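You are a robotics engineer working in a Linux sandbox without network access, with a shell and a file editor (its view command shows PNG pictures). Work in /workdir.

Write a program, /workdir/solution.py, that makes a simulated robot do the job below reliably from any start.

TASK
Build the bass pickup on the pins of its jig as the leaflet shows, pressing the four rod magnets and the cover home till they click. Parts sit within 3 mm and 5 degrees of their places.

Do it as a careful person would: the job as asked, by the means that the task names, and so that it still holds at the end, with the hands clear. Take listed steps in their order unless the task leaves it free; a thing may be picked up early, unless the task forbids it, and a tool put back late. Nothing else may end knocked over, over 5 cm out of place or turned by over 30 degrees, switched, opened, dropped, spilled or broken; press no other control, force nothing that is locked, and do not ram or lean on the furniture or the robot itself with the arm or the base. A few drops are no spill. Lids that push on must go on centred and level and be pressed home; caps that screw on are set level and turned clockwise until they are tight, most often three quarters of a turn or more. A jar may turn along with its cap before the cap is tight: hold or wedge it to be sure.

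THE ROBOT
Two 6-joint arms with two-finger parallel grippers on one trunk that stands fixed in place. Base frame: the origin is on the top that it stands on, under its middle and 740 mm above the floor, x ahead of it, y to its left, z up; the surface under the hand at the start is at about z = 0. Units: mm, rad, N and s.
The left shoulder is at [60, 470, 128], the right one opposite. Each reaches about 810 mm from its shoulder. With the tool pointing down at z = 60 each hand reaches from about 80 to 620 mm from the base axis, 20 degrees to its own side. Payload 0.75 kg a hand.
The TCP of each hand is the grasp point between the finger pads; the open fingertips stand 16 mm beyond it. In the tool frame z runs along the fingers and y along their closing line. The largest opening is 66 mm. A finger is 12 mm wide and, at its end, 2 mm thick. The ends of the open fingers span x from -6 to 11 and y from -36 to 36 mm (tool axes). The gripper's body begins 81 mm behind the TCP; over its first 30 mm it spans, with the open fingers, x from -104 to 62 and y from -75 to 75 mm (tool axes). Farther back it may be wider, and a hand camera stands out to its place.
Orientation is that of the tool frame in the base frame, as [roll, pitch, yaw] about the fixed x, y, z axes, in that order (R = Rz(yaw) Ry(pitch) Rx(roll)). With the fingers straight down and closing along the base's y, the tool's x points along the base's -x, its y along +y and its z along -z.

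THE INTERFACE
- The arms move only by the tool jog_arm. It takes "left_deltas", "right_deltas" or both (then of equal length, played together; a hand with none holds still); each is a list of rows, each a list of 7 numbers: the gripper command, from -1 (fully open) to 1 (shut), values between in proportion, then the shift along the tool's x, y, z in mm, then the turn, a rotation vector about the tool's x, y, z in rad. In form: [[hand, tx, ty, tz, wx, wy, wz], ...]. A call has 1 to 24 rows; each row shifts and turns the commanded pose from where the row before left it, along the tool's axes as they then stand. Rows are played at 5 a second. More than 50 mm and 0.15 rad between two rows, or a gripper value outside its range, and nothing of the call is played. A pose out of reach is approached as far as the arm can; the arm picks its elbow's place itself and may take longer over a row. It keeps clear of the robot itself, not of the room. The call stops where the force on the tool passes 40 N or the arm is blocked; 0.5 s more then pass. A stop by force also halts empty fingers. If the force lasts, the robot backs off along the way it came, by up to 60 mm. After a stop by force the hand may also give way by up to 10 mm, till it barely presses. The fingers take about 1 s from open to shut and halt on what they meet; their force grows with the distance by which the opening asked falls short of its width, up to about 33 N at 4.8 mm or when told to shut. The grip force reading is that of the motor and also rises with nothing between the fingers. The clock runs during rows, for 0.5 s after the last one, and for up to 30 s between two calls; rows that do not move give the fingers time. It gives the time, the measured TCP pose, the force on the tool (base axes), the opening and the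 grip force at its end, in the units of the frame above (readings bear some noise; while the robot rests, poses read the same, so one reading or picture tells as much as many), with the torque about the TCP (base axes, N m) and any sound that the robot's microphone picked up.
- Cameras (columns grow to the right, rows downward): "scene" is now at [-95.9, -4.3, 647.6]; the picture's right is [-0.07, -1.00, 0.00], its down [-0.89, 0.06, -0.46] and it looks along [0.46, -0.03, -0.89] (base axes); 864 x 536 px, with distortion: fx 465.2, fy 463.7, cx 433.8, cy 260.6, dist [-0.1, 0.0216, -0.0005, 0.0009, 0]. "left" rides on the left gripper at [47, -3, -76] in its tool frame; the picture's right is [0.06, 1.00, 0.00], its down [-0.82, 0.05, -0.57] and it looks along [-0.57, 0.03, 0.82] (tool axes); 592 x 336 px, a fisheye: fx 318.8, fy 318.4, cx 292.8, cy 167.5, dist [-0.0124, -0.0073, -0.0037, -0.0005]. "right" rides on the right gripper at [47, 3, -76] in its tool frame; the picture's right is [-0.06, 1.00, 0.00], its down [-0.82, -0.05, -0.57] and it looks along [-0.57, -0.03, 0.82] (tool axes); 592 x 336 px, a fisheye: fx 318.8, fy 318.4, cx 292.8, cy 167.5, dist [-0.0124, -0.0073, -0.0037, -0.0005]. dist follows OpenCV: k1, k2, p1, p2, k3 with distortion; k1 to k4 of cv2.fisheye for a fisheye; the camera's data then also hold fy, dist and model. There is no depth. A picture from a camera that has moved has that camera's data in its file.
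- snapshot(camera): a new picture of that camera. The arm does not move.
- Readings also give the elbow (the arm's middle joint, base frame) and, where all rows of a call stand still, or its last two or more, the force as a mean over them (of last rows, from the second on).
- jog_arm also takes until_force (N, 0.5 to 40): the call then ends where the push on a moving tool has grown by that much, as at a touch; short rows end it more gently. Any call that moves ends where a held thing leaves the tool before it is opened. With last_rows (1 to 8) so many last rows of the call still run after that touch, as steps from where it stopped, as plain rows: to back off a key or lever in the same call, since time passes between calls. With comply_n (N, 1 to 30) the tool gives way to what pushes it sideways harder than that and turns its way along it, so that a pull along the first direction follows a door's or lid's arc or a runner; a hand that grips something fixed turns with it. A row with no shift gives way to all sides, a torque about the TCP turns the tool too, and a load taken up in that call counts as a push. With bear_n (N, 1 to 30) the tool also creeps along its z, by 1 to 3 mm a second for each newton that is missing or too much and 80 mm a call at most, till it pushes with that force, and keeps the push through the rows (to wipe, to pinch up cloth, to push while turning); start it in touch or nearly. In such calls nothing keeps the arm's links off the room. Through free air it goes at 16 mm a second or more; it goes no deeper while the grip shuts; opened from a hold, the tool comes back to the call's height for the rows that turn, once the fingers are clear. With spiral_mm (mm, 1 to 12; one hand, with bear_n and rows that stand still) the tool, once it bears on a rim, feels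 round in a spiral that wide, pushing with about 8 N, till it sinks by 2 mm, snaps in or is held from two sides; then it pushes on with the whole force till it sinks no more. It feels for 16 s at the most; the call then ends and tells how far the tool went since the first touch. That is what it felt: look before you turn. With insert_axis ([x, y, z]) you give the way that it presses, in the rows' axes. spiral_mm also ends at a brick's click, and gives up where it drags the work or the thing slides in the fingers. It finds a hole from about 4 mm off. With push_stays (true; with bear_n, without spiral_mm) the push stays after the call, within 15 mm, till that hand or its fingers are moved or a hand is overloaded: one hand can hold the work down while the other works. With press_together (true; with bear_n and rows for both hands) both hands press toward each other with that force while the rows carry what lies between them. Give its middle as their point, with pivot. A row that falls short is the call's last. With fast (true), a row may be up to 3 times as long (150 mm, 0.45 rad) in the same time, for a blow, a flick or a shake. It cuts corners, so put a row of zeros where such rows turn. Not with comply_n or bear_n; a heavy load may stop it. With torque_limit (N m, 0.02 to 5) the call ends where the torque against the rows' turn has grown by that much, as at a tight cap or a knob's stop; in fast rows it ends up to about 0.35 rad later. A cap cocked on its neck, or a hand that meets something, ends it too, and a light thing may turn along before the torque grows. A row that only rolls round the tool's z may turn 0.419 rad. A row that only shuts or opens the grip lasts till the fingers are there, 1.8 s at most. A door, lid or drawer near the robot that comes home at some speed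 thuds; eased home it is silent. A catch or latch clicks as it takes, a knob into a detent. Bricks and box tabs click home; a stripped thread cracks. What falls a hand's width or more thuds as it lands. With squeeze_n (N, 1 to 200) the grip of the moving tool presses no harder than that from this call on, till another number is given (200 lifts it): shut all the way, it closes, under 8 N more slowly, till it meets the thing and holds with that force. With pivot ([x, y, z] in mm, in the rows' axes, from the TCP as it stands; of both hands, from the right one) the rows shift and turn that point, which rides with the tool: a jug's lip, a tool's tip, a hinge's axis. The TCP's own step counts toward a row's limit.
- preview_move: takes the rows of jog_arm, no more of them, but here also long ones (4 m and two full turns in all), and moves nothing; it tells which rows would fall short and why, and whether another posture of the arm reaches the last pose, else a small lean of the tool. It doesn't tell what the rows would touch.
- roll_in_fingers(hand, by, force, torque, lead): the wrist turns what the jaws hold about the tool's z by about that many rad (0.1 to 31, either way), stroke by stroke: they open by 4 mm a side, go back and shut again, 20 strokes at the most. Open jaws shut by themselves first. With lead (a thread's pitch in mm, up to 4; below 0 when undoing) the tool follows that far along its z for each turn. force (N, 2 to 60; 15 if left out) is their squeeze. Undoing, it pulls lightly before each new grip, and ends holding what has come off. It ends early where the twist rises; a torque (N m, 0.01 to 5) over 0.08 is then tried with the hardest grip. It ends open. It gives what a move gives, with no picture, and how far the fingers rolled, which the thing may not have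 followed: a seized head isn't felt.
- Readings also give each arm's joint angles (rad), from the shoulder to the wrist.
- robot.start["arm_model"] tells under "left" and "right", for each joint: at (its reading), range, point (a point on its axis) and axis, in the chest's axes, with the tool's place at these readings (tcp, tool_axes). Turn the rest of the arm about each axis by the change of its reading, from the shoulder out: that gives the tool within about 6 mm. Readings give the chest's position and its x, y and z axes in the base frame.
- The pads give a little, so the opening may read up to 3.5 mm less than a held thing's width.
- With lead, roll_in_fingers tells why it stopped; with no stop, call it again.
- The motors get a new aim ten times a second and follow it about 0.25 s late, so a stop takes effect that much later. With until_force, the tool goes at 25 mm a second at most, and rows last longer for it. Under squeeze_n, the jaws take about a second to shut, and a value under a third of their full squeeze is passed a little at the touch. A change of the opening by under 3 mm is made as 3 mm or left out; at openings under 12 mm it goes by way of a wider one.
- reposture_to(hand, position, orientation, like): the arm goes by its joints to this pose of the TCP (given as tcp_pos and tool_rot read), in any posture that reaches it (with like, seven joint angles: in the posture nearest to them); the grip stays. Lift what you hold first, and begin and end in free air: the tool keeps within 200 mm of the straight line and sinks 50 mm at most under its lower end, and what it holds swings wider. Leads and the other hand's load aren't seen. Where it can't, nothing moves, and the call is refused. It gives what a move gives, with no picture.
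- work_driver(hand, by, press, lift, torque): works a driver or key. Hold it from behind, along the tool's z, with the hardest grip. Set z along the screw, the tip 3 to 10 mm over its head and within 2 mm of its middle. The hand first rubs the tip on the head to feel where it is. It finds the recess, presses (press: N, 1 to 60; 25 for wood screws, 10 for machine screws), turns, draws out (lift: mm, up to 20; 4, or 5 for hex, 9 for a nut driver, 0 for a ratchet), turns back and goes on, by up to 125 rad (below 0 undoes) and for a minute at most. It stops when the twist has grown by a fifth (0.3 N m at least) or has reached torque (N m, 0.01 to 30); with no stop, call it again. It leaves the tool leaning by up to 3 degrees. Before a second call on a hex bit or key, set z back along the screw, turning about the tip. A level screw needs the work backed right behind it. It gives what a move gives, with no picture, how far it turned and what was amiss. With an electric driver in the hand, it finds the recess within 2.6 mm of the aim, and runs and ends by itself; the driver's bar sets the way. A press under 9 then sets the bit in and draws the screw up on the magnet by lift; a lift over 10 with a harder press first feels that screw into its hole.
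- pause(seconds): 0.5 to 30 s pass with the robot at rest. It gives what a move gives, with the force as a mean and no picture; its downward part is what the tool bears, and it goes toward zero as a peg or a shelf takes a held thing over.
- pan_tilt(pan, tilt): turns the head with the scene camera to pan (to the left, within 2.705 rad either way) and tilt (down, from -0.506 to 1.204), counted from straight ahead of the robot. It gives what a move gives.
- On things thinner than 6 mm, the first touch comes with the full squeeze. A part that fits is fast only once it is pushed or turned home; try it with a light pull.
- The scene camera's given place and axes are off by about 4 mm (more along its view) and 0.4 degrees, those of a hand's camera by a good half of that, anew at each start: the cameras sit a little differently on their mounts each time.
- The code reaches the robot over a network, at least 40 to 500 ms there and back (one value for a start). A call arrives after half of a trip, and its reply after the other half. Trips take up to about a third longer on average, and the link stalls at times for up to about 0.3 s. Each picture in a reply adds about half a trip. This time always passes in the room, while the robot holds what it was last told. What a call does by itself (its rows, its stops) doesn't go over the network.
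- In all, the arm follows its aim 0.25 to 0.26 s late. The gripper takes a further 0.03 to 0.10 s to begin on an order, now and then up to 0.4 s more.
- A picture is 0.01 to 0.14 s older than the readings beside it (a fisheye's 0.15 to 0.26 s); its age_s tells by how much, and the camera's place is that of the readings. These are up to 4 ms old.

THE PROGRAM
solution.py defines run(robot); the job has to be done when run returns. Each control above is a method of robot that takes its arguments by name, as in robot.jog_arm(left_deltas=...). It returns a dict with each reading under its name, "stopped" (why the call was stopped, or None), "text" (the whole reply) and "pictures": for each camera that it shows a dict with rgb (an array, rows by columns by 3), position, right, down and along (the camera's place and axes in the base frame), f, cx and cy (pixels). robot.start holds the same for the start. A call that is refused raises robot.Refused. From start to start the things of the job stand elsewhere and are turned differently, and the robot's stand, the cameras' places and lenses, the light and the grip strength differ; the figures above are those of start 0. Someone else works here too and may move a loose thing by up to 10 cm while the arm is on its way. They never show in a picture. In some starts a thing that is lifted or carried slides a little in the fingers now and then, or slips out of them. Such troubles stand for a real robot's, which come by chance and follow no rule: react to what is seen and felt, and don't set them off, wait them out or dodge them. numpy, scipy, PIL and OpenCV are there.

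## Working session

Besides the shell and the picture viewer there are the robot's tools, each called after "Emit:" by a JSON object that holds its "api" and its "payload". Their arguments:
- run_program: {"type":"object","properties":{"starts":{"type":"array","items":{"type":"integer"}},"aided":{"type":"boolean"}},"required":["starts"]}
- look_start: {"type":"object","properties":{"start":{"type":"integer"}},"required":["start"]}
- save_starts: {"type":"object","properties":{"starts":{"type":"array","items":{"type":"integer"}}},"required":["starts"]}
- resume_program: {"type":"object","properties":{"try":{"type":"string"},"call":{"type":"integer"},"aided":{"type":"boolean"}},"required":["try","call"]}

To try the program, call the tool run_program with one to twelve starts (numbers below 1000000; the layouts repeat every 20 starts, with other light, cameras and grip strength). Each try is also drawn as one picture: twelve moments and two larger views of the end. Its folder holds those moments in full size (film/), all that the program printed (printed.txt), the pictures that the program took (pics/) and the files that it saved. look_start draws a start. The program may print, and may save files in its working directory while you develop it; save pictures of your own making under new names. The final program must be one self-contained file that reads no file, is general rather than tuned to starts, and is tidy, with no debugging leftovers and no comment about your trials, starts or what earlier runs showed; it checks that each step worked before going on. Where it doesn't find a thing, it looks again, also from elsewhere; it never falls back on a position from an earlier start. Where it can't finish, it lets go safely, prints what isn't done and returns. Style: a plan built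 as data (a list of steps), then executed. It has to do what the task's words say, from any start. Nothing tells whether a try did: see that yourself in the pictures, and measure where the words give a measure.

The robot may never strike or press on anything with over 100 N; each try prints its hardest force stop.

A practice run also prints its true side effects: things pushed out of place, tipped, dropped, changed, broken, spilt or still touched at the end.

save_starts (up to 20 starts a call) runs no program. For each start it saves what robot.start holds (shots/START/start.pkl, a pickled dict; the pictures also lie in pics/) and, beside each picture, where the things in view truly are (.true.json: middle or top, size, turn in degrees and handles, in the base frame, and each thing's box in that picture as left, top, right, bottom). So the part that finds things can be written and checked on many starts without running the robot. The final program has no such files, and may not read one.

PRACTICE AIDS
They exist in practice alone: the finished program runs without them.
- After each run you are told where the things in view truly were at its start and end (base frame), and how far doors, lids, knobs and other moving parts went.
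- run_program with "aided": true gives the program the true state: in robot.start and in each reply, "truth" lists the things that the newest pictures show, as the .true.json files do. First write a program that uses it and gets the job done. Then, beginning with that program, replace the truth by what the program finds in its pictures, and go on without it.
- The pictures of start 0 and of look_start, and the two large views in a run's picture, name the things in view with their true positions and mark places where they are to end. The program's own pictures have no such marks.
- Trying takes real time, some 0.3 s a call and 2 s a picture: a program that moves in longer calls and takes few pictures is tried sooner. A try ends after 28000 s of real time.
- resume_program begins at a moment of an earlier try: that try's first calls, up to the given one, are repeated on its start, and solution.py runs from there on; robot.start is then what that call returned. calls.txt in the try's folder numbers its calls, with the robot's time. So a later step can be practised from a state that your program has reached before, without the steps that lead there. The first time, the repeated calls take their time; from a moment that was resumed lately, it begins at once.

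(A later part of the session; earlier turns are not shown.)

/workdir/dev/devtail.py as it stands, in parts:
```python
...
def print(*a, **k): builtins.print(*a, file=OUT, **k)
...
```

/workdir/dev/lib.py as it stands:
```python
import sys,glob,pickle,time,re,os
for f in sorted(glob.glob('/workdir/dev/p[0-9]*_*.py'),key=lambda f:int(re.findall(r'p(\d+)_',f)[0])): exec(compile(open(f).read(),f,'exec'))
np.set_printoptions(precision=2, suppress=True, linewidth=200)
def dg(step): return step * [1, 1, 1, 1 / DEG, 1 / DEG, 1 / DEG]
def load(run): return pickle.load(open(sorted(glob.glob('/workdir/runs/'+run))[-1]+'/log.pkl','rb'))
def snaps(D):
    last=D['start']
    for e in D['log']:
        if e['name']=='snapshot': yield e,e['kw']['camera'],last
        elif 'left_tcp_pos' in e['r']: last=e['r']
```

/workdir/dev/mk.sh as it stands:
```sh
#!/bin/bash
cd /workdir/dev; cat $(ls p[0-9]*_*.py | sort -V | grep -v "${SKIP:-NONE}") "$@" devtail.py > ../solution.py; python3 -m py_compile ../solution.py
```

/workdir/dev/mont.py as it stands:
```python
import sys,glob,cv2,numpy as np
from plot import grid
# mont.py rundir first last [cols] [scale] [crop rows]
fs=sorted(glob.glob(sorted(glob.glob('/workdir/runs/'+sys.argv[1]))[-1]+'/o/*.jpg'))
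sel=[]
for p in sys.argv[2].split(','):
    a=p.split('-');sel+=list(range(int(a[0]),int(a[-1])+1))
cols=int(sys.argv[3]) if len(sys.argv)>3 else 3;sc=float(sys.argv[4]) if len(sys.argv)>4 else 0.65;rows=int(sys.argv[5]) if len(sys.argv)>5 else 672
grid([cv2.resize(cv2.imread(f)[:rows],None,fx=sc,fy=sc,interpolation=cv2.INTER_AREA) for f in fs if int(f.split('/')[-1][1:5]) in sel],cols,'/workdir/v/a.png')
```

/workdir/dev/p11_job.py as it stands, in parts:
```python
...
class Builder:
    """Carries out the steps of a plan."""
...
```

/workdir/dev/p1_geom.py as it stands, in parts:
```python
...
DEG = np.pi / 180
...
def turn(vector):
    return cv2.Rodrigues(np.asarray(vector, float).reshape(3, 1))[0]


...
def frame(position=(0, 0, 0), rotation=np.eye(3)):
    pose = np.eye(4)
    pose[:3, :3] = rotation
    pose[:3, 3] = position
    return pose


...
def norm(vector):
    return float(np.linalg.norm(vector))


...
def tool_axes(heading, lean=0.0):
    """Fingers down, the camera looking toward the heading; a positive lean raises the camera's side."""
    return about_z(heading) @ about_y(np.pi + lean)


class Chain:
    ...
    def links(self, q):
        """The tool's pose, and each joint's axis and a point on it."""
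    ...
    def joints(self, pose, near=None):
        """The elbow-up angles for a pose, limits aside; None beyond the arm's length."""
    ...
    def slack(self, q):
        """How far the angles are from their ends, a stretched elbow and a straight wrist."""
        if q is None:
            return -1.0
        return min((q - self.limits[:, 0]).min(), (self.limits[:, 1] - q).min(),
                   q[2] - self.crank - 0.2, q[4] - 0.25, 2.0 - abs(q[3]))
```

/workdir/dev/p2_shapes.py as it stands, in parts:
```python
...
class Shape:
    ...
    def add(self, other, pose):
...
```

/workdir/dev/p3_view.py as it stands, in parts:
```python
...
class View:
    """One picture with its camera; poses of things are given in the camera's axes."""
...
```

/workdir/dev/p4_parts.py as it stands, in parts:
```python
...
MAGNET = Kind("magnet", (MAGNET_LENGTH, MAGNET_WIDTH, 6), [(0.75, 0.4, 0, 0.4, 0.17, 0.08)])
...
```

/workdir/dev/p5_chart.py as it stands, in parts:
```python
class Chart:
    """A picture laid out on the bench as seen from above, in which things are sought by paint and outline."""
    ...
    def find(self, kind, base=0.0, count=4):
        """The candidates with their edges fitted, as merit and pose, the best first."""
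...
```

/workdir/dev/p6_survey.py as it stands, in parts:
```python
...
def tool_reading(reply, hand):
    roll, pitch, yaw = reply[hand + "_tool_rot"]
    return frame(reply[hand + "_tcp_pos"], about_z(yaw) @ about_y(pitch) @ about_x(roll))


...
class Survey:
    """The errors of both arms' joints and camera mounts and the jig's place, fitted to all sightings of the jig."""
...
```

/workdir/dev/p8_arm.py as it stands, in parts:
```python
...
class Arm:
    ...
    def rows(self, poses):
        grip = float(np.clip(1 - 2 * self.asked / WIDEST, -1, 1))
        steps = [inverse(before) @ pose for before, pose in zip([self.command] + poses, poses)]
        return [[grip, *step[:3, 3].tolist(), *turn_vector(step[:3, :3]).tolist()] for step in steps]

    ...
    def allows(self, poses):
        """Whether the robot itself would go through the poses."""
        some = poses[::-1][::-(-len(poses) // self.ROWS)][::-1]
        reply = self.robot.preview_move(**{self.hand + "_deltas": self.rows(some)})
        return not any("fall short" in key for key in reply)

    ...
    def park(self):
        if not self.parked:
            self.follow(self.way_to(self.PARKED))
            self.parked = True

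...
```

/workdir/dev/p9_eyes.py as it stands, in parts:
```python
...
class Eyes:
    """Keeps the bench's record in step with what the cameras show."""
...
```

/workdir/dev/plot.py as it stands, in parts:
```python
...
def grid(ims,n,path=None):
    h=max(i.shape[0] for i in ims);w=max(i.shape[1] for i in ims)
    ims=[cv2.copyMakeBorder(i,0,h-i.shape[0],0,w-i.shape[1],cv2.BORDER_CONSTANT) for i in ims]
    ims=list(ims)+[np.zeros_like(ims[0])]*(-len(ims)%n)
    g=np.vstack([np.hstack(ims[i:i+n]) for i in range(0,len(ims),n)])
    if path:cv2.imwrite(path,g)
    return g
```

```bash
cd /workdir/dev; cut -c1-150 ../runs/028_start118/out.txt | grep -v '^  s ' | sed -e 's/  */ /g' -e 's/\[ /[/g' -e 's/ \]/]/g'
```

```text
cal left 0.93 0.93 0.76 0.91 [-0.3 -0.2 0.2 1.2 -1.3 -0. -0.8 -1.7 1. 0. 0. 0.]
cal right 0.92 0.76 0.94 0.92 [-1.9 -0.2 0.1 1.5 3.5 0.5 1.8 0.8 -1.5 -0.1 0.1 0.]
#52 SEAT long plate left h283 l0 a0 g14 e0 cost 0.3 at [230. 173. 16.]
 t True 3 [0. -0.3 -0.3 -0. -0. 0.2]
 g 30.9 [3.2 0. 11.1]
 a #67 [0.2 -0.1 41.1 0.3 0.2 0.2] m0.76 slid [-0.1 0.1 -0.2 0.3] jig m0.97 [-0.3 -0.1 -0.1]
 a #70 [0.6 0.6 15.4 0.1 0. 0.] m0.71 slid [0. 0. -0.1 0.1] jig m0.96 [-0.4 -0.1 -0.1]
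 t True 18 [-0.6 -0.2 1.1 0.1 -0.1 0.] F[3. -6.2 12.7]
 a #89 [-0.5 -0.3 0.5 0.1 -0.5 0.1] m0.55 slid [-0. -0.1 0.5 -0.5] jig m0.89 [-0.4 -0.1 0.]
done: long plate onto the pins
#100 SEAT magnet right h210 l-35 a-4 g14 e0 cost 1.0 at [210. -80. 5.]
 t True 10 [-0.3 -0.5 -1.5 0.2 0.7 -0.1] F[7.8 12.4 6.5]
 g 8.2 [2.3 -0. 16.3]
 a #124 [-0. 0.3 33.6 -0.2 0.3 -0.] m0.67 slid [-0.1 0.1 0.1 0.3] jig m0.78 [-0. -0. 0.]
 a #127 [0.2 1. 10.2 0.1 -0.1 0.2] m0.68 slid [-0.1 -0. 0.2 0.1] jig m0.82 [-0.2 0.1 -0.1]
 t True 15 [-1. 0.6 0.7 -0.1 0.6 0.5] F[1.5 -0.2 5.3]
 #143 it sank {' first touch': [-0.2, 0.0, -0.9], 'heard': 'snap'}
 a #144 [-1.1 0.3 0. 0.3 1.7 0.5] m0.63 slid [0.2 -0. 0.1 0.6] jig m0.70 [-0.1 0.1 -0.1]
done: magnet 1 pressed into the long plate
#160 SEAT magnet right h240 l-40 a-4 g14 e0 cost 1.1 at [378. -208. 5.]
 t True 9 [-0.4 0.1 -1. -0.4 1.2 -0.1] F[9.4 9.9 5.2]
 g 8.2 [2.4 0. 16.3]
 a #182 [0.3 0.3 34.2 -0. 0.3 0.2] m0.63 slid [-0.1 -0. 0.2 0.2] jig m0.78 [-0.3 0.3 -0.2]
 a #185 [0.1 0.1 8.8 0.1 -0. -0.2] m0.63 slid [-0.1 -0.1 0.2 -0.] jig m0.76 [-0.1 0.4 -0.1]
 #196 {'heard': 'snap'}
 t True 11 [0.2 -0.2 0.5 0.3 0.2 -0.1] F[2.3 -0.5 5.3]
 a #197 [0.1 -0.1 0.4 0.3 0.5 -0.1] m0.58 slid [0. 0. 0.2 0.1] jig m0.75 [-0.1 0.4 -0.]
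done: magnet 2 pressed into the long plate
#220 SEAT magnet right h0 l-45 a-4 g14 e0 cost 1.4 at [442. -252. 5.]
 t True 21 [-1.1 0.8 -1.1 -0.8 -0.9 0.1] F[2.3 1. 7.3]
 g 8.2 [3.8 0. 16.5]
 a #253 [0.8 0.6 33.8 0.1 -0.1 -0.] m0.70 slid [-0.1 0.1 -0.1 -0.] jig m0.78 [-0.3 -0.1 0.1]
 a #256 [0.7 0.4 10. -0.2 0.1 -0.1] m0.76 slid [0. -0. -0.1 -0.] jig m0.76 [-0.5 0.2 0.1]
 t True 9 [-1.4 1. 1.8 -0.5 0.3 -0.1] F[3.5 0.3 6.9]
 #266 it sank {' first touch': [-0.4, -1.7, -2.3], 'heard': 'snap'}
 a #267 [0.2 0. -0.2 -0.1 1. -0.1] m0.71 slid [0.1 -0. -0.2 0.3] jig m0.73 [-0.5 0. -0.]
done: magnet 3 pressed into the long plate
#299 STAGE magnet right h112 l0 a0 g14 e0 cost 2.2 at [168. -292. 5.]
 t True 13 [-0.3 -0.3 -1.1 -0.7 0.4 -0.9] F[-0.8 1.9 16.9]
 g 8.2 [4. 0. 12.3]
 t True 8 [1.5 1.3 0.1 -0. -0. 0.4] F[1.6 3.2 9.3]
#345 SEAT magnet right h150 l-40 a-4 g14 e0 cost 0.9 at [356. -206. 5.]
 t True 8 [-1.4 -0.2 -1.2 1.4 0.8 -1.2] F[-5.9 -2.9 5.6]
 g 7.8 [3.1 0. 16.1]
 a #366 [0.6 -0.8 32.6 -0.6 0.3 0.3] m0.57 slid [-0.2 -0.2 -0.2 0.4] jig m0.76 [-0.1 -0.1 0.1]
 a #369 [-0.6 0.7 9.1 0.1 -0.2 -0.2] m0.59 slid [0.1 0. -0.1 -0.4] jig m0.80 [-0.2 0. 0.2]
 #380 {'heard': 'snap'}
 t True 11 [0. 0.3 0.3 -0.3 -0.4 -0.] F[-5.5 -4.7 5.6]
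 l #381 m0.53 slid [-1.6 -0.2 3.1 -5.9]
 a #381 [-1.4 -0.1 -2.8 -0.3 -6.2 -0.] m0.53 slid [-1.6 -0.2 3.1 -5.9] jig m0.75 [0.1 0.1 0.1]
done: magnet 4 pressed into the long plate
#392 SEAT coil right h18 l0 a0 g14 e0 cost 0.3 at [390. -303. 0.]
 t True 3 [-0.3 -0.5 -0.1 0.1 0.7 0.1]
 g 23.8 [4.1 -0. 18.8]
 a #407 [0.8 -1. 49.9 -0.5 0.7 -0.3] m0.85 slid [-0.1 -0.1 -0.3 0.7] jig m0.96 [0.2 -0. -0.1]
 a #410 [-1.4 -0.8 23.3 0.1 0.5 0.1] m0.85 slid [0.3 0.1 -0.3 0.1] jig m0.91 [0. -0.3 -0.3]
 t True 31 [0.8 -0.8 0.6 0.2 0.9 0.] F[3.3 6.3 6.5]
 a #442 [0.8 -0.7 0.8 0.1 1.6 0.1] m0.86 slid [-0.2 0. -0.4 0.8] jig m0.76 [0.1 -0.2 -0.1]
done: coil round the magnets
#453 SEAT short plate left h283 l0 a0 g14 e0 cost 0.3 at [307. 190. 16.]
 t True 3 [0.3 0.3 -0. 0.4 0.7 0.4]
 g 24.8 [4.4 -0. 13.4]
 a #468 [0.5 -0.4 38. -0.2 0.1 -0.1] m0.88 slid [-0.1 -0. -0.2 0.3] jig m0.98 [0. -0.1 0.1]
 a #471 [0.5 -0.3 13.8 0.1 0.1 -0.1] m0.89 slid [-0. 0. -0. 0.1] jig m0.96 [-0.2 -0.3 0.1]
 t True 12 [-0.6 -0.8 5.2 0.1 -0.1 0.] F[-0.9 3.2 6.8]
 #484 it sank {' first touch': [-1.6, 2.1, -4.1]}
 a #485 [0.3 0. 0.1 0.3 -0.3 0.2] m0.72 slid [-0.1 -0. -0.5 -0.8] jig m0.74 [-0.7 0.5 0.2]
done: short plate onto the magnets
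#496 SEAT cover right h355 l0 a0 g14 e0 cost 0.4 at [254. -362. 0.]
 t False 7 [-0.4 0.2 1.5 0.3 0.4 0.3]
 g 30.9 [3.8 -0. 18.3]
 a #515 [0.6 -0.2 42.9 -0. 0. 0.] m0.82 slid [0.1 -0.1 0.1 -0.1] jig m0.97 [0.2 -0. -0.1]
 a #518 [0.2 0.1 22.1 -0. -0.1 -0.2] m0.83 slid [0. 0. -0. 0.] jig m0.97 [-0.1 -0. -0.1]
 t True 9 [0.3 0.2 11.5 0.4 0.5 -0.2] F[1.3 2.7 5.6]
 #528 it sank {' first touch': [-0.2, -1.0, -2.1]}
 a #529 [1.1 -0.7 1.2 -0. -0.8 -0.3] m0.79 slid [-0.2 -0. -0.1 -0.4] jig m0.84 [-0.1 0.2 -0.3]
 a #531 [0.2 -0. 20.8 0.2 -0.7 -0.3] m0.84 slid [0.2 0. -0.1 -0.3] jig m0.96 [0.1 0.2 -0.2]
 a #534 [0.1 1.6 23.3 0.3 -0.1 -0.1] m0.83 slid [0. -0. 0. -0.] jig m0.94 [-0.3 0.1 -0.3]
 t True 22 [0.4 -0.3 1.9 0.6 0.4 -0.4] F[4. 6.9 6.1]
 #557 it sank {' first touch': [-0.7, -0.6, -1.5], 'heard': 'snap'}
 a #558 [0.3 -0.2 0. -0.4 -1.3 -0.7] m0.81 slid [0.1 -0. -0.1 0.2] jig m0.70 [-0. 0.3 -0.1]
done: cover pressed on
```

```bash
cd /workdir/dev; for s in 102 106 110; do echo == $s; cut -c1-150 ../runs/028_start$s/out.txt | sed -e 's/  */ /g' -e 's/\[ /[/g' -e 's/ \]/]/g' | tail -n 14; done
```

```text
== 102
 t True 10 [-0.1 0.3 1.3 -0.2 -0.1 -0.1] F[-8.6 -10.2 4.6]
 #271 it sank {' first touch': [-0.2, -0.3, -0.9], 'heard': 'snap'}
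 a #272 [-0.1 0. 0.1 0.1 0.3 0.1] m0.66 slid [-0. 0. 0.2 0.1] jig m0.69 [0.7 -0.2 0.4]
done: magnet 3 pressed into the long plate
#283 STAGE magnet left h218 l-20 a-4 g4 e1 cost 6.7 at [402. 68. 17.]
 s #285 magnet m0.25 [0. 0. 0. 0.]
magnet 4 pressed into the long plate: the magnet is not where it was
magnet 4 pressed into the long plate: neither hand can get at the magnet
magnet 4 pressed into the long plate: neither hand can get at the magnet
magnet 4 pressed into the long plate: neither hand can get at the magnet
magnet 4 pressed into the long plate: neither hand can get at the magnet
magnet 4 pressed into the long plate: neither hand can get at the magnet
magnet 4 pressed into the long plate: neither hand can get at the magnet
stopped: gave up after 7 attempts (neither hand can get at the magnet); not done: magnet 4 pressed into the long plate, coil round the magnets, short 
== 106
 #377 it sank {' first touch': [-0.2, -0.4, -1.6], 'heard': 'snap'}
 l #378 m0.46 slid [-0.6 -0.3 1.9 0.4]
 a #378 [-0.8 -0.1 -0.8 1. 0.9 0.3] m0.46 slid [-0.6 -0.3 1.9 0.4] jig m0.61 [-0.4 0.1 0.6]
done: magnet 3 pressed into the long plate
magnet 4 pressed into the long plate: neither hand can get at the magnet
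magnet 4 pressed into the long plate: neither hand can get at the magnet
magnet 4 pressed into the long plate: neither hand can get at the magnet
#395 SEAT magnet right h255 l-40 a-4 g14 e0 cost 1.0 at [328. -474. 5.]
 s #397 magnet m0.38 [0. 0. 0. 0.]
magnet 4 pressed into the long plate: the magnet is not where it was
magnet 4 pressed into the long plate: neither hand can get at the magnet
magnet 4 pressed into the long plate: neither hand can get at the magnet
magnet 4 pressed into the long plate: neither hand can get at the magnet
stopped: gave up after 7 attempts (neither hand can get at the magnet); not done: magnet 4 pressed into the long plate, coil round the magnets, short 
== 110
 a #224 [0.9 -0.5 32.3 0.2 0.7 0.1] m0.78 slid [-0.2 0. 0.1 0.4] jig m0.70 [-0.6 0.5 0.3]
 a #227 [0.6 -0.2 11.3 -0. -0.2 0.] m0.78 slid [0.1 -0. -0.2 -0.1] jig m0.68 [-0.5 0.6 0.4]
 #235 {'heard': 'snap'}
 t True 8 [-0.1 0.4 0.5 -0.1 0.2 0.2] F[2.5 0.1 4.9]
 a #236 [0. 0.2 0.4 -0. 1.2 0.1] m0.72 slid [0.2 0. 0.1 1.] jig m0.65 [-0.6 0.9 0.6]
done: magnet 3 pressed into the long plate
magnet 4 pressed into the long plate: neither hand can get at the magnet
magnet 4 pressed into the long plate: neither hand can get at the magnet
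magnet 4 pressed into the long plate: neither hand can get at the magnet
magnet 4 pressed into the long plate: neither hand can get at the magnet
magnet 4 pressed into the long plate: neither hand can get at the magnet
magnet 4 pressed into the long plate: neither hand can get at the magnet
magnet 4 pressed into the long plate: neither hand can get at the magnet
stopped: gave up after 7 attempts (neither hand can get at the magnet); not done: magnet 4 pressed into the long plate, coil round the magnets, short 
```

```bash
cd /workdir/dev; cat > t28.py <<'EOF'
from lib import *
import collections
C=collections.Counter();rows=[]
for run in sys.argv[1:]:
  for f in sorted(glob.glob('/workdir/runs/'+run)):
    D=load(f.split('/')[-1]);S=Survey(D['start']);last=D['start']
    for e in D['log']:
        if e['name']=='preview_move':
            h=[k for k in e['kw']][0].split('_')[0];p=tool_reading(last,h);P=[]
            for r in e['kw'][h+'_deltas']: p=p@frame(r[1:4],turn(r[4:]));P.append(p)
            t=e['r']['text'];C[re.sub(r'[\d.-]+','N',t)[:330]]+=1
            rows.append((h,P,e['r'],S.chains[h],f[-3:],e['n']))
        elif 'left_tcp_pos' in e['r']: last=e['r']
for k,v in C.most_common(8): print(v,k)
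pickle.dump([(h,P,r,f,n) for h,P,r,c,f,n in rows],open('prev.pkl','wb'))
EOF
python3 t28.py '028*'; python3 mont.py '028*106' 397 1 0.8; cp ../v/a.png ../v/b.png; python3 mont.py '028*102' 285 1 0.8; python3 -c "
import cv2,numpy as np;cv2.imwrite('/workdir/v/a.png',np.hstack([cv2.imread('/workdir/v/b.png'),cv2.imread('/workdir/v/a.png')]))"
```

```text
280 right hand would fall short: row N (row N: the arm would meet the robot's body; short by N mm and N rad; no clear posture reaches the last pose from here; it does with the tool turned by [N, N, N] rad about the base axes)
279 every row is in reach
75 right hand would fall short: row N, N (row N: the arm would meet the robot's body; short by N mm and N rad; no clear posture reaches the last pose from here; it does with the tool turned by [N, N, N] rad about the base axes)
14 left hand would fall short: row N (row N: the arm would meet the robot's body; short by N mm and N rad; no clear posture reaches the last pose from here; it does with the tool turned by [N, N, N] rad about the base axes)
7 left hand would fall short: row N, N, N, N (row N: the arm would meet the robot's body; short by N mm and N rad; no clear posture reaches the last pose from here; it does with the tool turned by [N, N, N] rad about the base axes)
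7 right hand would fall short: row N, N, N, N, N (row N: the arm would meet the robot's body; short by N mm and N rad; no clear posture reaches the last pose from here; it does with the tool turned by [N, N, N] rad about the base axes)
6 left hand would fall short: row N, N, N (row N: the arm would meet the robot's body; short by N mm and N rad; no clear posture reaches the last pose from here; it does with the tool turned by [N, N, N] rad about the base axes)
6 right hand would fall short: row N, N, N, N (row N: the arm would meet the robot's body; short by N mm and N rad; no clear posture reaches the last pose from here; it does with the tool turned by [N, N, N] rad about the base axes)
```

View /workdir/v/a.png

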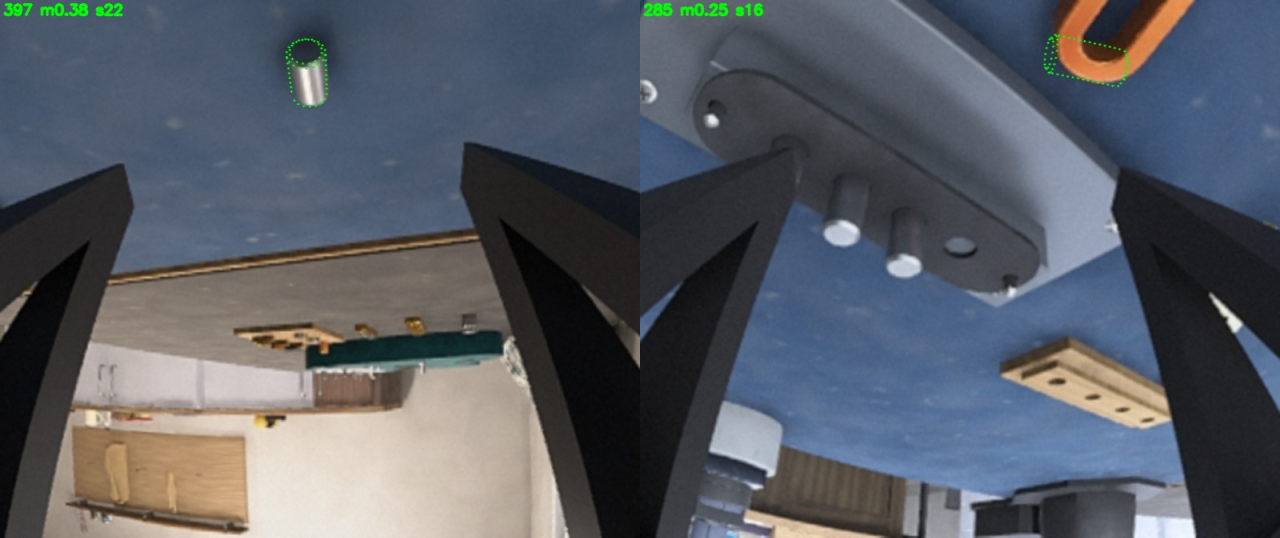

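```bash
cd /workdir/dev; cat > t29.py <<'EOF'
from lib import *
S=Survey(load('028*110')['start']);seen=set();n=0
for h,P,r,f,k in pickle.load(open('prev.pkl','rb')):
    t=r['text']
    if 'fall short' not in t: continue
    rows=[int(x) for x in re.findall(r'row ([\d, ]+) \(',t)[0].split(',')];short=re.findall(r'short by ([\d.]+) mm and ([\d.]+)',t)[0]
    p=P[rows[0]-1];q=S.chains[h].joints(p);pose,ax,pts=S.chains[h].links(q)
    key=(h,f,tuple((p[:3,3]/40).round()),round(q[5]))
    if key in seen: continue
    seen.add(key);n+=1
    print(f,h[0],rows[0],len(P),'tcp',p[:3,3].round(),'wrist',pts[4].round(),'r%.0f s%.0f'%(norm(pts[4][:2]),norm(pts[4][:2]-pts[0][:2])),'q',q,short)
EOF
python3 t29.py | sed -e 's/  */ /g' | head -40; grep -h '^  s .*magnet' ../runs/028*/out.txt | awk '{print $4}' | sort | tr '\n' ' '
```

```text
106 l 9 10 tcp [188. -32. 89.] wrist [169. -52. 287.] r177 s534 q [ 1.37 0.68 1.01 -0.11 1.53 1.88] ('5.0', '0.07')
106 l 12 15 tcp [185. -19. 131.] wrist [164. -39. 329.] r169 s520 q [ 1.37 0.61 1. -0.12 1.62 1.89] ('7.0', '0.087')
106 l 13 18 tcp [179. 9. 192.] wrist [159. -12. 390.] r160 s492 q [ 1.37 0.49 1. -0.12 1.74 1.89] ('7.0', '0.087')
106 l 15 23 tcp [167. 70. 284.] wrist [149. 50. 482.] r158 s430 q [ 1.36 0.28 1.01 -0.11 1.93 1.88] ('7.0', '0.087')
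106 l 19 19 tcp [188. 33. 81.] wrist [133. 132. 246.] r187 s346 q [ 1.36 0.14 2.04 -0.41 0.42 0.64] ('8.0', '0.122')
106 l 21 22 tcp [192. 45. 110.] wrist [131. 142. 273.] r194 s336 q [ 1.36 0.06 2.04 -0.42 0.5 0.64] ('8.0', '0.122')
106 l 12 15 tcp [200. 115. 209.] wrist [126. 202. 373.] r238 s277 q [ 1.33 -0.25 2.03 -0.35 0.84 0.69] ('2.0', '0.052')
106 l 11 12 tcp [182. -14. 89.] wrist [152. -13. 287.] r153 s491 q [ 1.38 0.52 1.3 -0.15 1.3 1.47] ('8.0', '0.105')
106 l 13 16 tcp [180. 0. 128.] wrist [150. 2. 326.] r150 s477 q [ 1.38 0.44 1.3 -0.15 1.38 1.47] ('8.0', '0.105')
106 l 14 19 tcp [176. 28. 184.] wrist [145. 28. 381.] r148 s450 q [ 1.38 0.32 1.3 -0.15 1.5 1.47] ('9.0', '0.105')
106 l 16 24 tcp [165. 87. 267.] wrist [136. 88. 465.] r162 s390 q [ 1.37 0.12 1.3 -0.14 1.69 1.47] ('10.0', '0.105')
106 r 13 13 tcp [189. -89. 119.] wrist [ 123. -199. 273.] r234 s279 q [ 1.34 -0.11 2.25 -0.54 0.39 -2.35] ('2.0', '0.157')
106 r 13 14 tcp [ 194. -102. 142.] wrist [ 121. -210. 294.] r242 s267 q [ 1.34 -0.19 2.25 -0.54 0.47 -2.23] ('1.0', '0.087')
106 r 13 16 tcp [ 203. -173. 224.] wrist [ 107. -272. 368.] r292 s203 q [ 1.34 -0.5 2.24 -0.53 0.79 -2.1 ] ('1.0', '0.14')
106 l 15 16 tcp [113. 205. 71.] wrist [120. 207. 271.] r240 s269 q [ 1.35 -0.14 2.28 0.04 0.99 -0.59] ('3.0', '0.017')
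106 l 18 21 tcp [107. 238. 123.] wrist [114. 241. 323.] r266 s236 q [ 1.34 -0.34 2.28 0.04 1.2 -0.59] ('4.0', '0.017')
106 l 11 13 tcp [103. 258. 145.] wrist [110. 261. 345.] r283 s215 q [ 1.34 -0.44 2.28 0.04 1.3 -0.59] ('13.0', '0.035')
106 l 14 14 tcp [115. 211. 27.] wrist [121. 213. 227.] r245 s264 q [ 1.34 -0.05 2.37 0.05 0.82 2.54] ('33.0', '0.0')
106 l 14 15 tcp [115. 211. 72.] wrist [122. 214. 272.] r246 s264 q [ 1.33 -0.16 2.3 0.04 1. 2.54] ('16.0', '0.0')
106 l 14 17 tcp [109. 244. 122.] wrist [116. 247. 321.] r273 s230 q [ 1.33 -0.36 2.3 0.04 1.2 2.54] ('4.0', '0.017')
106 l 15 20 tcp [100. 286. 164.] wrist [107. 289. 363.] r308 s187 q [ 1.32 -0.56 2.3 0.04 1.4 2.54] ('4.0', '0.017')
106 l 15 16 tcp [111. 199. 71.] wrist [106. 168. 269.] r199 s305 q [ 1.42 -0.03 2.16 -0.05 1.15 -0.47] ('28.0', '0.122')
106 l 18 21 tcp [108. 233. 129.] wrist [103. 203. 327.] r227 s271 q [ 1.41 -0.23 2.16 -0.05 1.35 -0.47] ('23.0', '0.105')
106 l 11 13 tcp [106. 254. 155.] wrist [100. 224. 353.] r245 s250 q [ 1.41 -0.33 2.16 -0.05 1.45 -0.48] ('49.0', '0.122')
106 l 16 21 tcp [105. 284. 178.] wrist [ 99. 253. 375.] r272 s220 q [ 1.39 -0.45 2.18 -0.05 1.55 2.65] ('18.0', '0.07')
110 l 13 16 tcp [210. 10. 55.] wrist [163. -26. 246.] r165 s507 q [ 1.37 0.61 1.27 -0.27 1.4 2. ] ('5.0', '0.087')
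110 l 15 20 tcp [208. 22. 95.] wrist [162. -15. 286.] r162 s496 q [ 1.36 0.53 1.27 -0.27 1.48 2. ] ('6.0', '0.087')
110 l 16 23 tcp [204. 45. 153.] wrist [157. 7. 344.] r158 s473 q [ 1.36 0.41 1.27 -0.27 1.6 2. ] ('6.0', '0.087')
110 l 9 14 tcp [192. 98. 241.] wrist [150. 61. 433.] r162 s419 q [ 1.35 0.21 1.29 -0.25 1.78 1.99] ('6.0', '0.07')
110 l 14 16 tcp [241. 47. 89.] wrist [146. 79. 262.] r166 s401 q [ 1.35 0.26 1.79 -0.59 0.88 0.96] ('3.0', '0.035')
110 l 15 18 tcp [243. 59. 124.] wrist [144. 91. 294.] r170 s389 q [ 1.35 0.18 1.79 -0.59 0.95 0.96] ('3.0', '0.052')
110 l 15 18 tcp [240. 84. 172.] wrist [131. 120. 336.] r178 s357 q [ 1.37 0.04 1.84 -0.62 1.03 1.06] ('8.0', '0.122')
110 l 16 21 tcp [241. 131. 246.] wrist [129. 159. 408.] r205 s318 q [ 1.35 -0.13 1.79 -0.58 1.24 0.95] ('3.0', '0.052')
110 r 15 19 tcp [253. -13. 127.] wrist [144. -57. 289.] r154 s422 q [ 1.37 0.29 1.66 -0.66 0.93 -1.68] ('8.0', '0.087')
110 r 17 22 tcp [255. -39. 181.] wrist [139. -78. 338.] r159 s400 q [ 1.37 0.17 1.66 -0.66 1.05 -1.69] ('7.0', '0.087')
110 r 10 14 tcp [254. -97. 260.] wrist [ 131. -125. 414.] r181 s352 q [ 1.37 -0.02 1.65 -0.65 1.26 -1.69] ('3.0', '0.07')
110 r 13 14 tcp [230. -7. 150.] wrist [107. -75. 292.] r131 s397 q [ 1.45 0.21 1.76 -0.86 0.85 -1.66] ('54.0', '0.227')
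110 r 16 19 tcp [211. -10. 63.] wrist [145. -68. 242.] r160 s410 q [ 1.36 0.32 1.78 -0.42 0.71 1.41] ('4.0', '0.122')
110 r 18 23 tcp [214. -22. 97.] wrist [143. -79. 274.] r163 s400 q [ 1.36 0.24 1.78 -0.42 0.79 1.41] ('5.0', '0.122')
110 r 18 24 tcp [216. -44. 145.] wrist [140. -99. 321.] r172 s379 q [ 1.36 0.12 1.78 -0.41 0.91 1.42] ('5.0', '0.122')
m0.01 m0.03 m0.25 m0.36 m0.38 m0.41 m0.41 m0.42 m0.45 m0.45 m0.49 m0.49 m0.52 m0.53 m0.54 m0.56 m0.59 m0.59 m0.60 m0.61 m0.61 m0.61 m0.62 m0.62 m0.63 m0.63 m0.64 m0.64 m0.65 m0.65 m0.65 m0.66 m0.66 m0.66 m0.67 m0.68 m0.68 m0.68 m0.68 m0.68 m0.68 m0.68 m0.69 m0.69 m0.70 m0.70 m0.70 m0.70 m0.70 m0.70 m0.70 m0.73 m0.73 m0.86 m0.98 
```

```bash
cd /workdir/dev; cat > e_prev.py <<'EOF'
def run(robot):
    B = Builder(robot)
    for arm in B.arms: arm.park()
    for arm in B.arms:
        ch = arm.chain
        print(arm.hand, ch.limits.round(2).tolist())
        for z, (heading, lean) in [(215, (0, 0)), (215, (90, 0)), (215, (-90, 0)), (215, (170, 0)), (300, (0, 0)), (165, (-90, 40)), (165, (0, 40)), (165, (180, -40)), (165, (90, -40)), (165, (-90, -40))]:
            out = []
            for s in (170, 200, 240, 300, 380, 460, 540):
                poses = []; A = []
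                for a in np.linspace(1.1, 1.79, 24):
                    w = ch.shoulder * [1, 1, 0] + [s * np.cos(a), ch.side * s * np.sin(a), z]
                    R = tool_axes(ch.side * heading * DEG, lean * DEG); p = frame(w + ch.hand * R[:, 2], R)
                    if ch.slack(ch.joints(p)) > 0: poses.append(p); A.append(a)
                if not poses: out.append('  -  '); continue
                try: t = robot.preview_move(**{arm.hand + '_deltas': arm.rows(poses)})['text']
                except robot.Refused: out.append(' ref '); continue
                import re
                m = re.findall(r'row ([\d, ]+) \(', t)
                out.append('%.2f%s' % (A[int(m[0].split(',')[0]) - 1], ' ' if 'body' in t else '?') if m else '>%.2f' % A[-1])
            print(z, heading, lean, ' '.join(out))
        break
EOF
./mk.sh e_prev.py
```

```text
(no output)
```

Emit:
{"api": "run_program", "payload": {"starts": [110], "aided": true}}

```text
start 110: the program ran to its end; ended at 11 s after 70 calls; force stops 0; side effects: none; picture: runs/029_start110/film.png
truly, at the start (base frame, mm): long bobbin plate middle [165.0, 255.0, 17.0], turned -53.0 degrees; copper coil middle [151.0, 64.0, 6.0], turned -46.0 degrees; short bobbin plate middle [229.0, 303.0, 17.0], turned -53.0 degrees; rod magnet middle [371.0, -154.0, 5.0], turned -16.0 degrees; rod magnet middle [104.0, -276.0, 5.0], turned -172.0 degrees; rod magnet middle [163.0, -84.0, 5.0], turned 40.0 degrees; rod magnet middle [277.0, -311.0, 5.0], turned 29.0 degrees; oval pickup cover middle [286.0, -128.0, 8.0], turned 91.0 degrees; leaflet middle [529.0, 111.0, 133.0], turned -91.0 degrees; magnet rack middle [200.0, -190.0, 7.0], turned -90.0 degrees; ribbed parts board middle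 [197.0, 279.0, 8.0], turned -53.0 degrees
truly, at the end (base frame, mm): long bobbin plate middle [165.0, 255.0, 17.0], turned -53.0 degrees; copper coil middle [151.0, 64.0, 6.0], turned -46.0 degrees; short bobbin plate middle [229.0, 303.0, 17.0], turned -53.0 degrees; rod magnet middle [371.0, -154.0, 5.0], turned -16.0 degrees; rod magnet middle [104.0, -276.0, 5.0], turned -172.0 degrees; rod magnet middle [163.0, -84.0, 5.0], turned 40.0 degrees; rod magnet middle [277.0, -311.0, 5.0], turned 29.0 degrees; oval pickup cover middle [286.0, -128.0, 8.0], turned 91.0 degrees; ribbed parts board middle [197.0, 279.0, 8.0], turned -53.0 degrees; magnet rack middle [200.0, -190.0, 7.0], turned -90.0 degrees
```

```bash
cd /workdir/dev; cat ../runs/029_start110/out.txt | cut -c1-200
```

```text
left [[-3.05, 3.05], [-1.82, 1.22], [0.03, 3.11], [-3.05, 3.05], [-1.83, 2.2], [-3.05, 3.05]]
215 0 0 1.10  1.37  1.37  1.37  1.37  1.37  1.37 
215 90 0 1.37  1.37  1.37  1.37  1.37  1.37  1.37 
215 -90 0 1.37  1.37  1.37  1.37  1.37  1.37  1.37 
215 170 0 1.10  1.37  1.37  1.37  1.37  1.37  1.37 
300 0 0 1.37  1.37  1.37  1.37  1.37  1.37  1.37 
165 -90 40   -     -   >1.16 >1.16 >1.19 1.37  1.37 
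165 0 40 1.10  1.10  1.37  1.37  1.37  1.31  1.37 
165 180 -40 1.10  1.10  1.37  1.37  1.37  1.31  1.37 
165 90 -40   -     -   >1.16 >1.16 >1.19 1.37  1.37 
165 -90 -40 1.10  1.10  1.10  1.37  1.37  1.37  1.37 
```

```bash
cd /workdir/dev; cat > t30.py <<'EOF'
from lib import *
# magnet candidates in the scene pictures of runs, against the truth
for run in sys.argv[1:]:
  for f in sorted(glob.glob('/workdir/runs/'+run)):
    D=load(f.split('/')[-1]);last=None
    for e,h,l in snaps(D):
        if h!='scene' or not e['r'].get('truth'): continue
        T=[np.array(t['centre']) for t in e['r']['truth'] if t['name']=='rod magnet'];key=str(T)
        if key==last: continue
        last=key;v=View(e['pics'][h]);ch=Chart(v,Eyes.BOUNDS);o=''
        for b in (0,12):
            o+=' |'
            for m,p in ch.find(MAGNET,b,7):
                d=[norm(p[:2,3]-t[:2]) for t in T];i=np.argmin(d);ok=d[i]<22 and T[i][2]<20
                if ok or m>0.42: o+=' %.2f'%m+('*' if ok else '(%.0f,%.0f)'%tuple(p[:2,3]))
        print(f[-3:],e['n'],o)
EOF
python3 t30.py '028*102' '028*106' | cut -c1-230
```

```text
102 7  | 0.84* 0.82* 0.80* 0.68* 0.58(38,-38) 0.53(60,-14) 0.53(18,-42) | 0.82* 0.82* 0.79* 0.67* 0.57(34,-38) 0.54(58,-12) 0.53(58,26)
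102 132  | 0.82* 0.79* 0.69* 0.58(38,-38) 0.54(420,90) 0.53(22,54) 0.53(16,-42) | 0.82* 0.79* 0.68* 0.57(34,-38) 0.55(410,88) 0.55(410,98) 0.53(58,-12)
102 146  | 0.80* 0.79* 0.69* 0.58(38,-38) 0.54(420,88) 0.53(22,54) 0.53(60,28) | 0.80* 0.79* 0.68* 0.57(34,-38) 0.55(410,86) 0.54(58,-12) 0.53(58,26)
102 196  | 0.79* 0.69* 0.58(38,-38) 0.54(420,80) 0.54(60,28) 0.54(16,-42) 0.53(22,54) | 0.79* 0.68* 0.57(34,-38) 0.54(410,78) 0.54(58,-12) 0.53(58,26) 0.53(406,104)
102 281  | 0.69* 0.58(38,-38) 0.54(22,54) 0.53(60,-14) 0.53(60,28) 0.53(16,-42) 0.53(416,86) | 0.68* 0.57(34,-38) 0.54(58,-12) 0.53(406,84) 0.53(406,104) 0.53(58,26) 0.53(410,58)
106 7  | 0.78* 0.78* 0.77* 0.71* 0.57(50,18) 0.54(24,-46) 0.54(630,-20) | 0.79* 0.76* 0.76* 0.73* 0.54(24,-44) 0.54(48,16) 0.54(616,-20)
106 236  | 0.78* 0.76* 0.70* 0.56(50,18) 0.54(24,-46) 0.54(50,-20) 0.53(10,46) | 0.79* 0.74* 0.72* 0.54(24,-44) 0.53(48,16) 0.53(16,44) 0.53(48,-18)
106 248  | 0.82* 0.77* 0.70* 0.56(50,18) 0.55(24,-46) 0.53(636,-2) 0.53(50,-20) | 0.82* 0.74* 0.72* 0.55(24,-44) 0.54(48,16) 0.53(4,46) 0.53(622,-2)
106 342  | 0.82* 0.77* 0.56(50,18) 0.54(24,-46) 0.54(630,-20) 0.53(50,-20) 0.53(10,46) | 0.82* 0.74* 0.54(24,-44) 0.53(48,16) 0.53(616,-20) 0.53(6,46) 0.52(622,-2)
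106 387  | 0.82* 0.56(50,18) 0.55(24,-46) 0.54(50,-20) 0.54(630,-20) 0.54(10,46) 0.53(24,44) | 0.82* 0.55(24,-44) 0.54(616,-20) 0.53(48,16) 0.53(4,46) 0.53(16,44) 0.53(48,-18)
```

```bash
cd /workdir/dev; grep -H '^  s .*magnet m0.[0-4]' ../runs/028*/out.txt | sed 's/.*start//' | cut -c1-60; cat > mm.py <<'EOF'
import sys,glob,cv2,numpy as np
from plot import grid
# mm.py run start:call,call ... : overlay crops;  env C=x0,y0,x1,y1  S=scale N=cols
import os
x0,y0,x1,y1=map(int,os.environ.get('C','0,0,800,560').split(','));sc=float(os.environ.get('S',0.65));ims=[]
for a in sys.argv[2:]:
    s,ns=a.split(':')
    for n in ns.split(','):
        f=glob.glob('/workdir/runs/%s_start%s/o/o%04d*'%(sys.argv[1],s,int(n)))[0];im=cv2.imread(f)
        c=cv2.resize(im[y0:y1,x0:x1],None,fx=sc,fy=sc,interpolation=cv2.INTER_AREA if sc<1 else cv2.INTER_CUBIC)
        if x0>0: cv2.putText(c,s+':'+n,(4,16),0,0.55,(0,255,255),2)
        ims.append(c)
grid(ims,int(os.environ.get('N',3)),'/workdir/v/a.png')
EOF
```

```text
102/out.txt:  s #138 magnet m0.01 [0. 0. 0. 0.]
102/out.txt:  s #150 magnet m0.49 [-0.2  1.2 -0.1  3.1]
102/out.txt:  s #200 magnet m0.42 [0. 0. 0. 0.]
102/out.txt:  s #212 magnet m0.45 [0. 0. 0. 0.]
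102/out.txt:  s #224 magnet m0.36 [0. 0. 0. 0.]
102/out.txt:  s #285 magnet m0.25 [0. 0. 0. 0.]
106/out.txt:  s #240 magnet m0.03 [0. 0. 0. 0.]
106/out.txt:  s #252 magnet m0.41 [0. 0. 0. 0.]
106/out.txt:  s #264 magnet m0.45 [0. 0. 0. 0.]
106/out.txt:  s #276 magnet m0.41 [0. 0. 0. 0.]
106/out.txt:  s #397 magnet m0.38 [0. 0. 0. 0.]
110/out.txt:  s #109 magnet m0.49 [-3.   0.1 -0.1  0.4]
```

```bash
cd /workdir/dev; C=250,0,550,300 S=1.05 N=5 python3 mm.py 028 102:150,200,212,224 106:252,264,276,378 110:109 118:381
```

```text
(no output)
```

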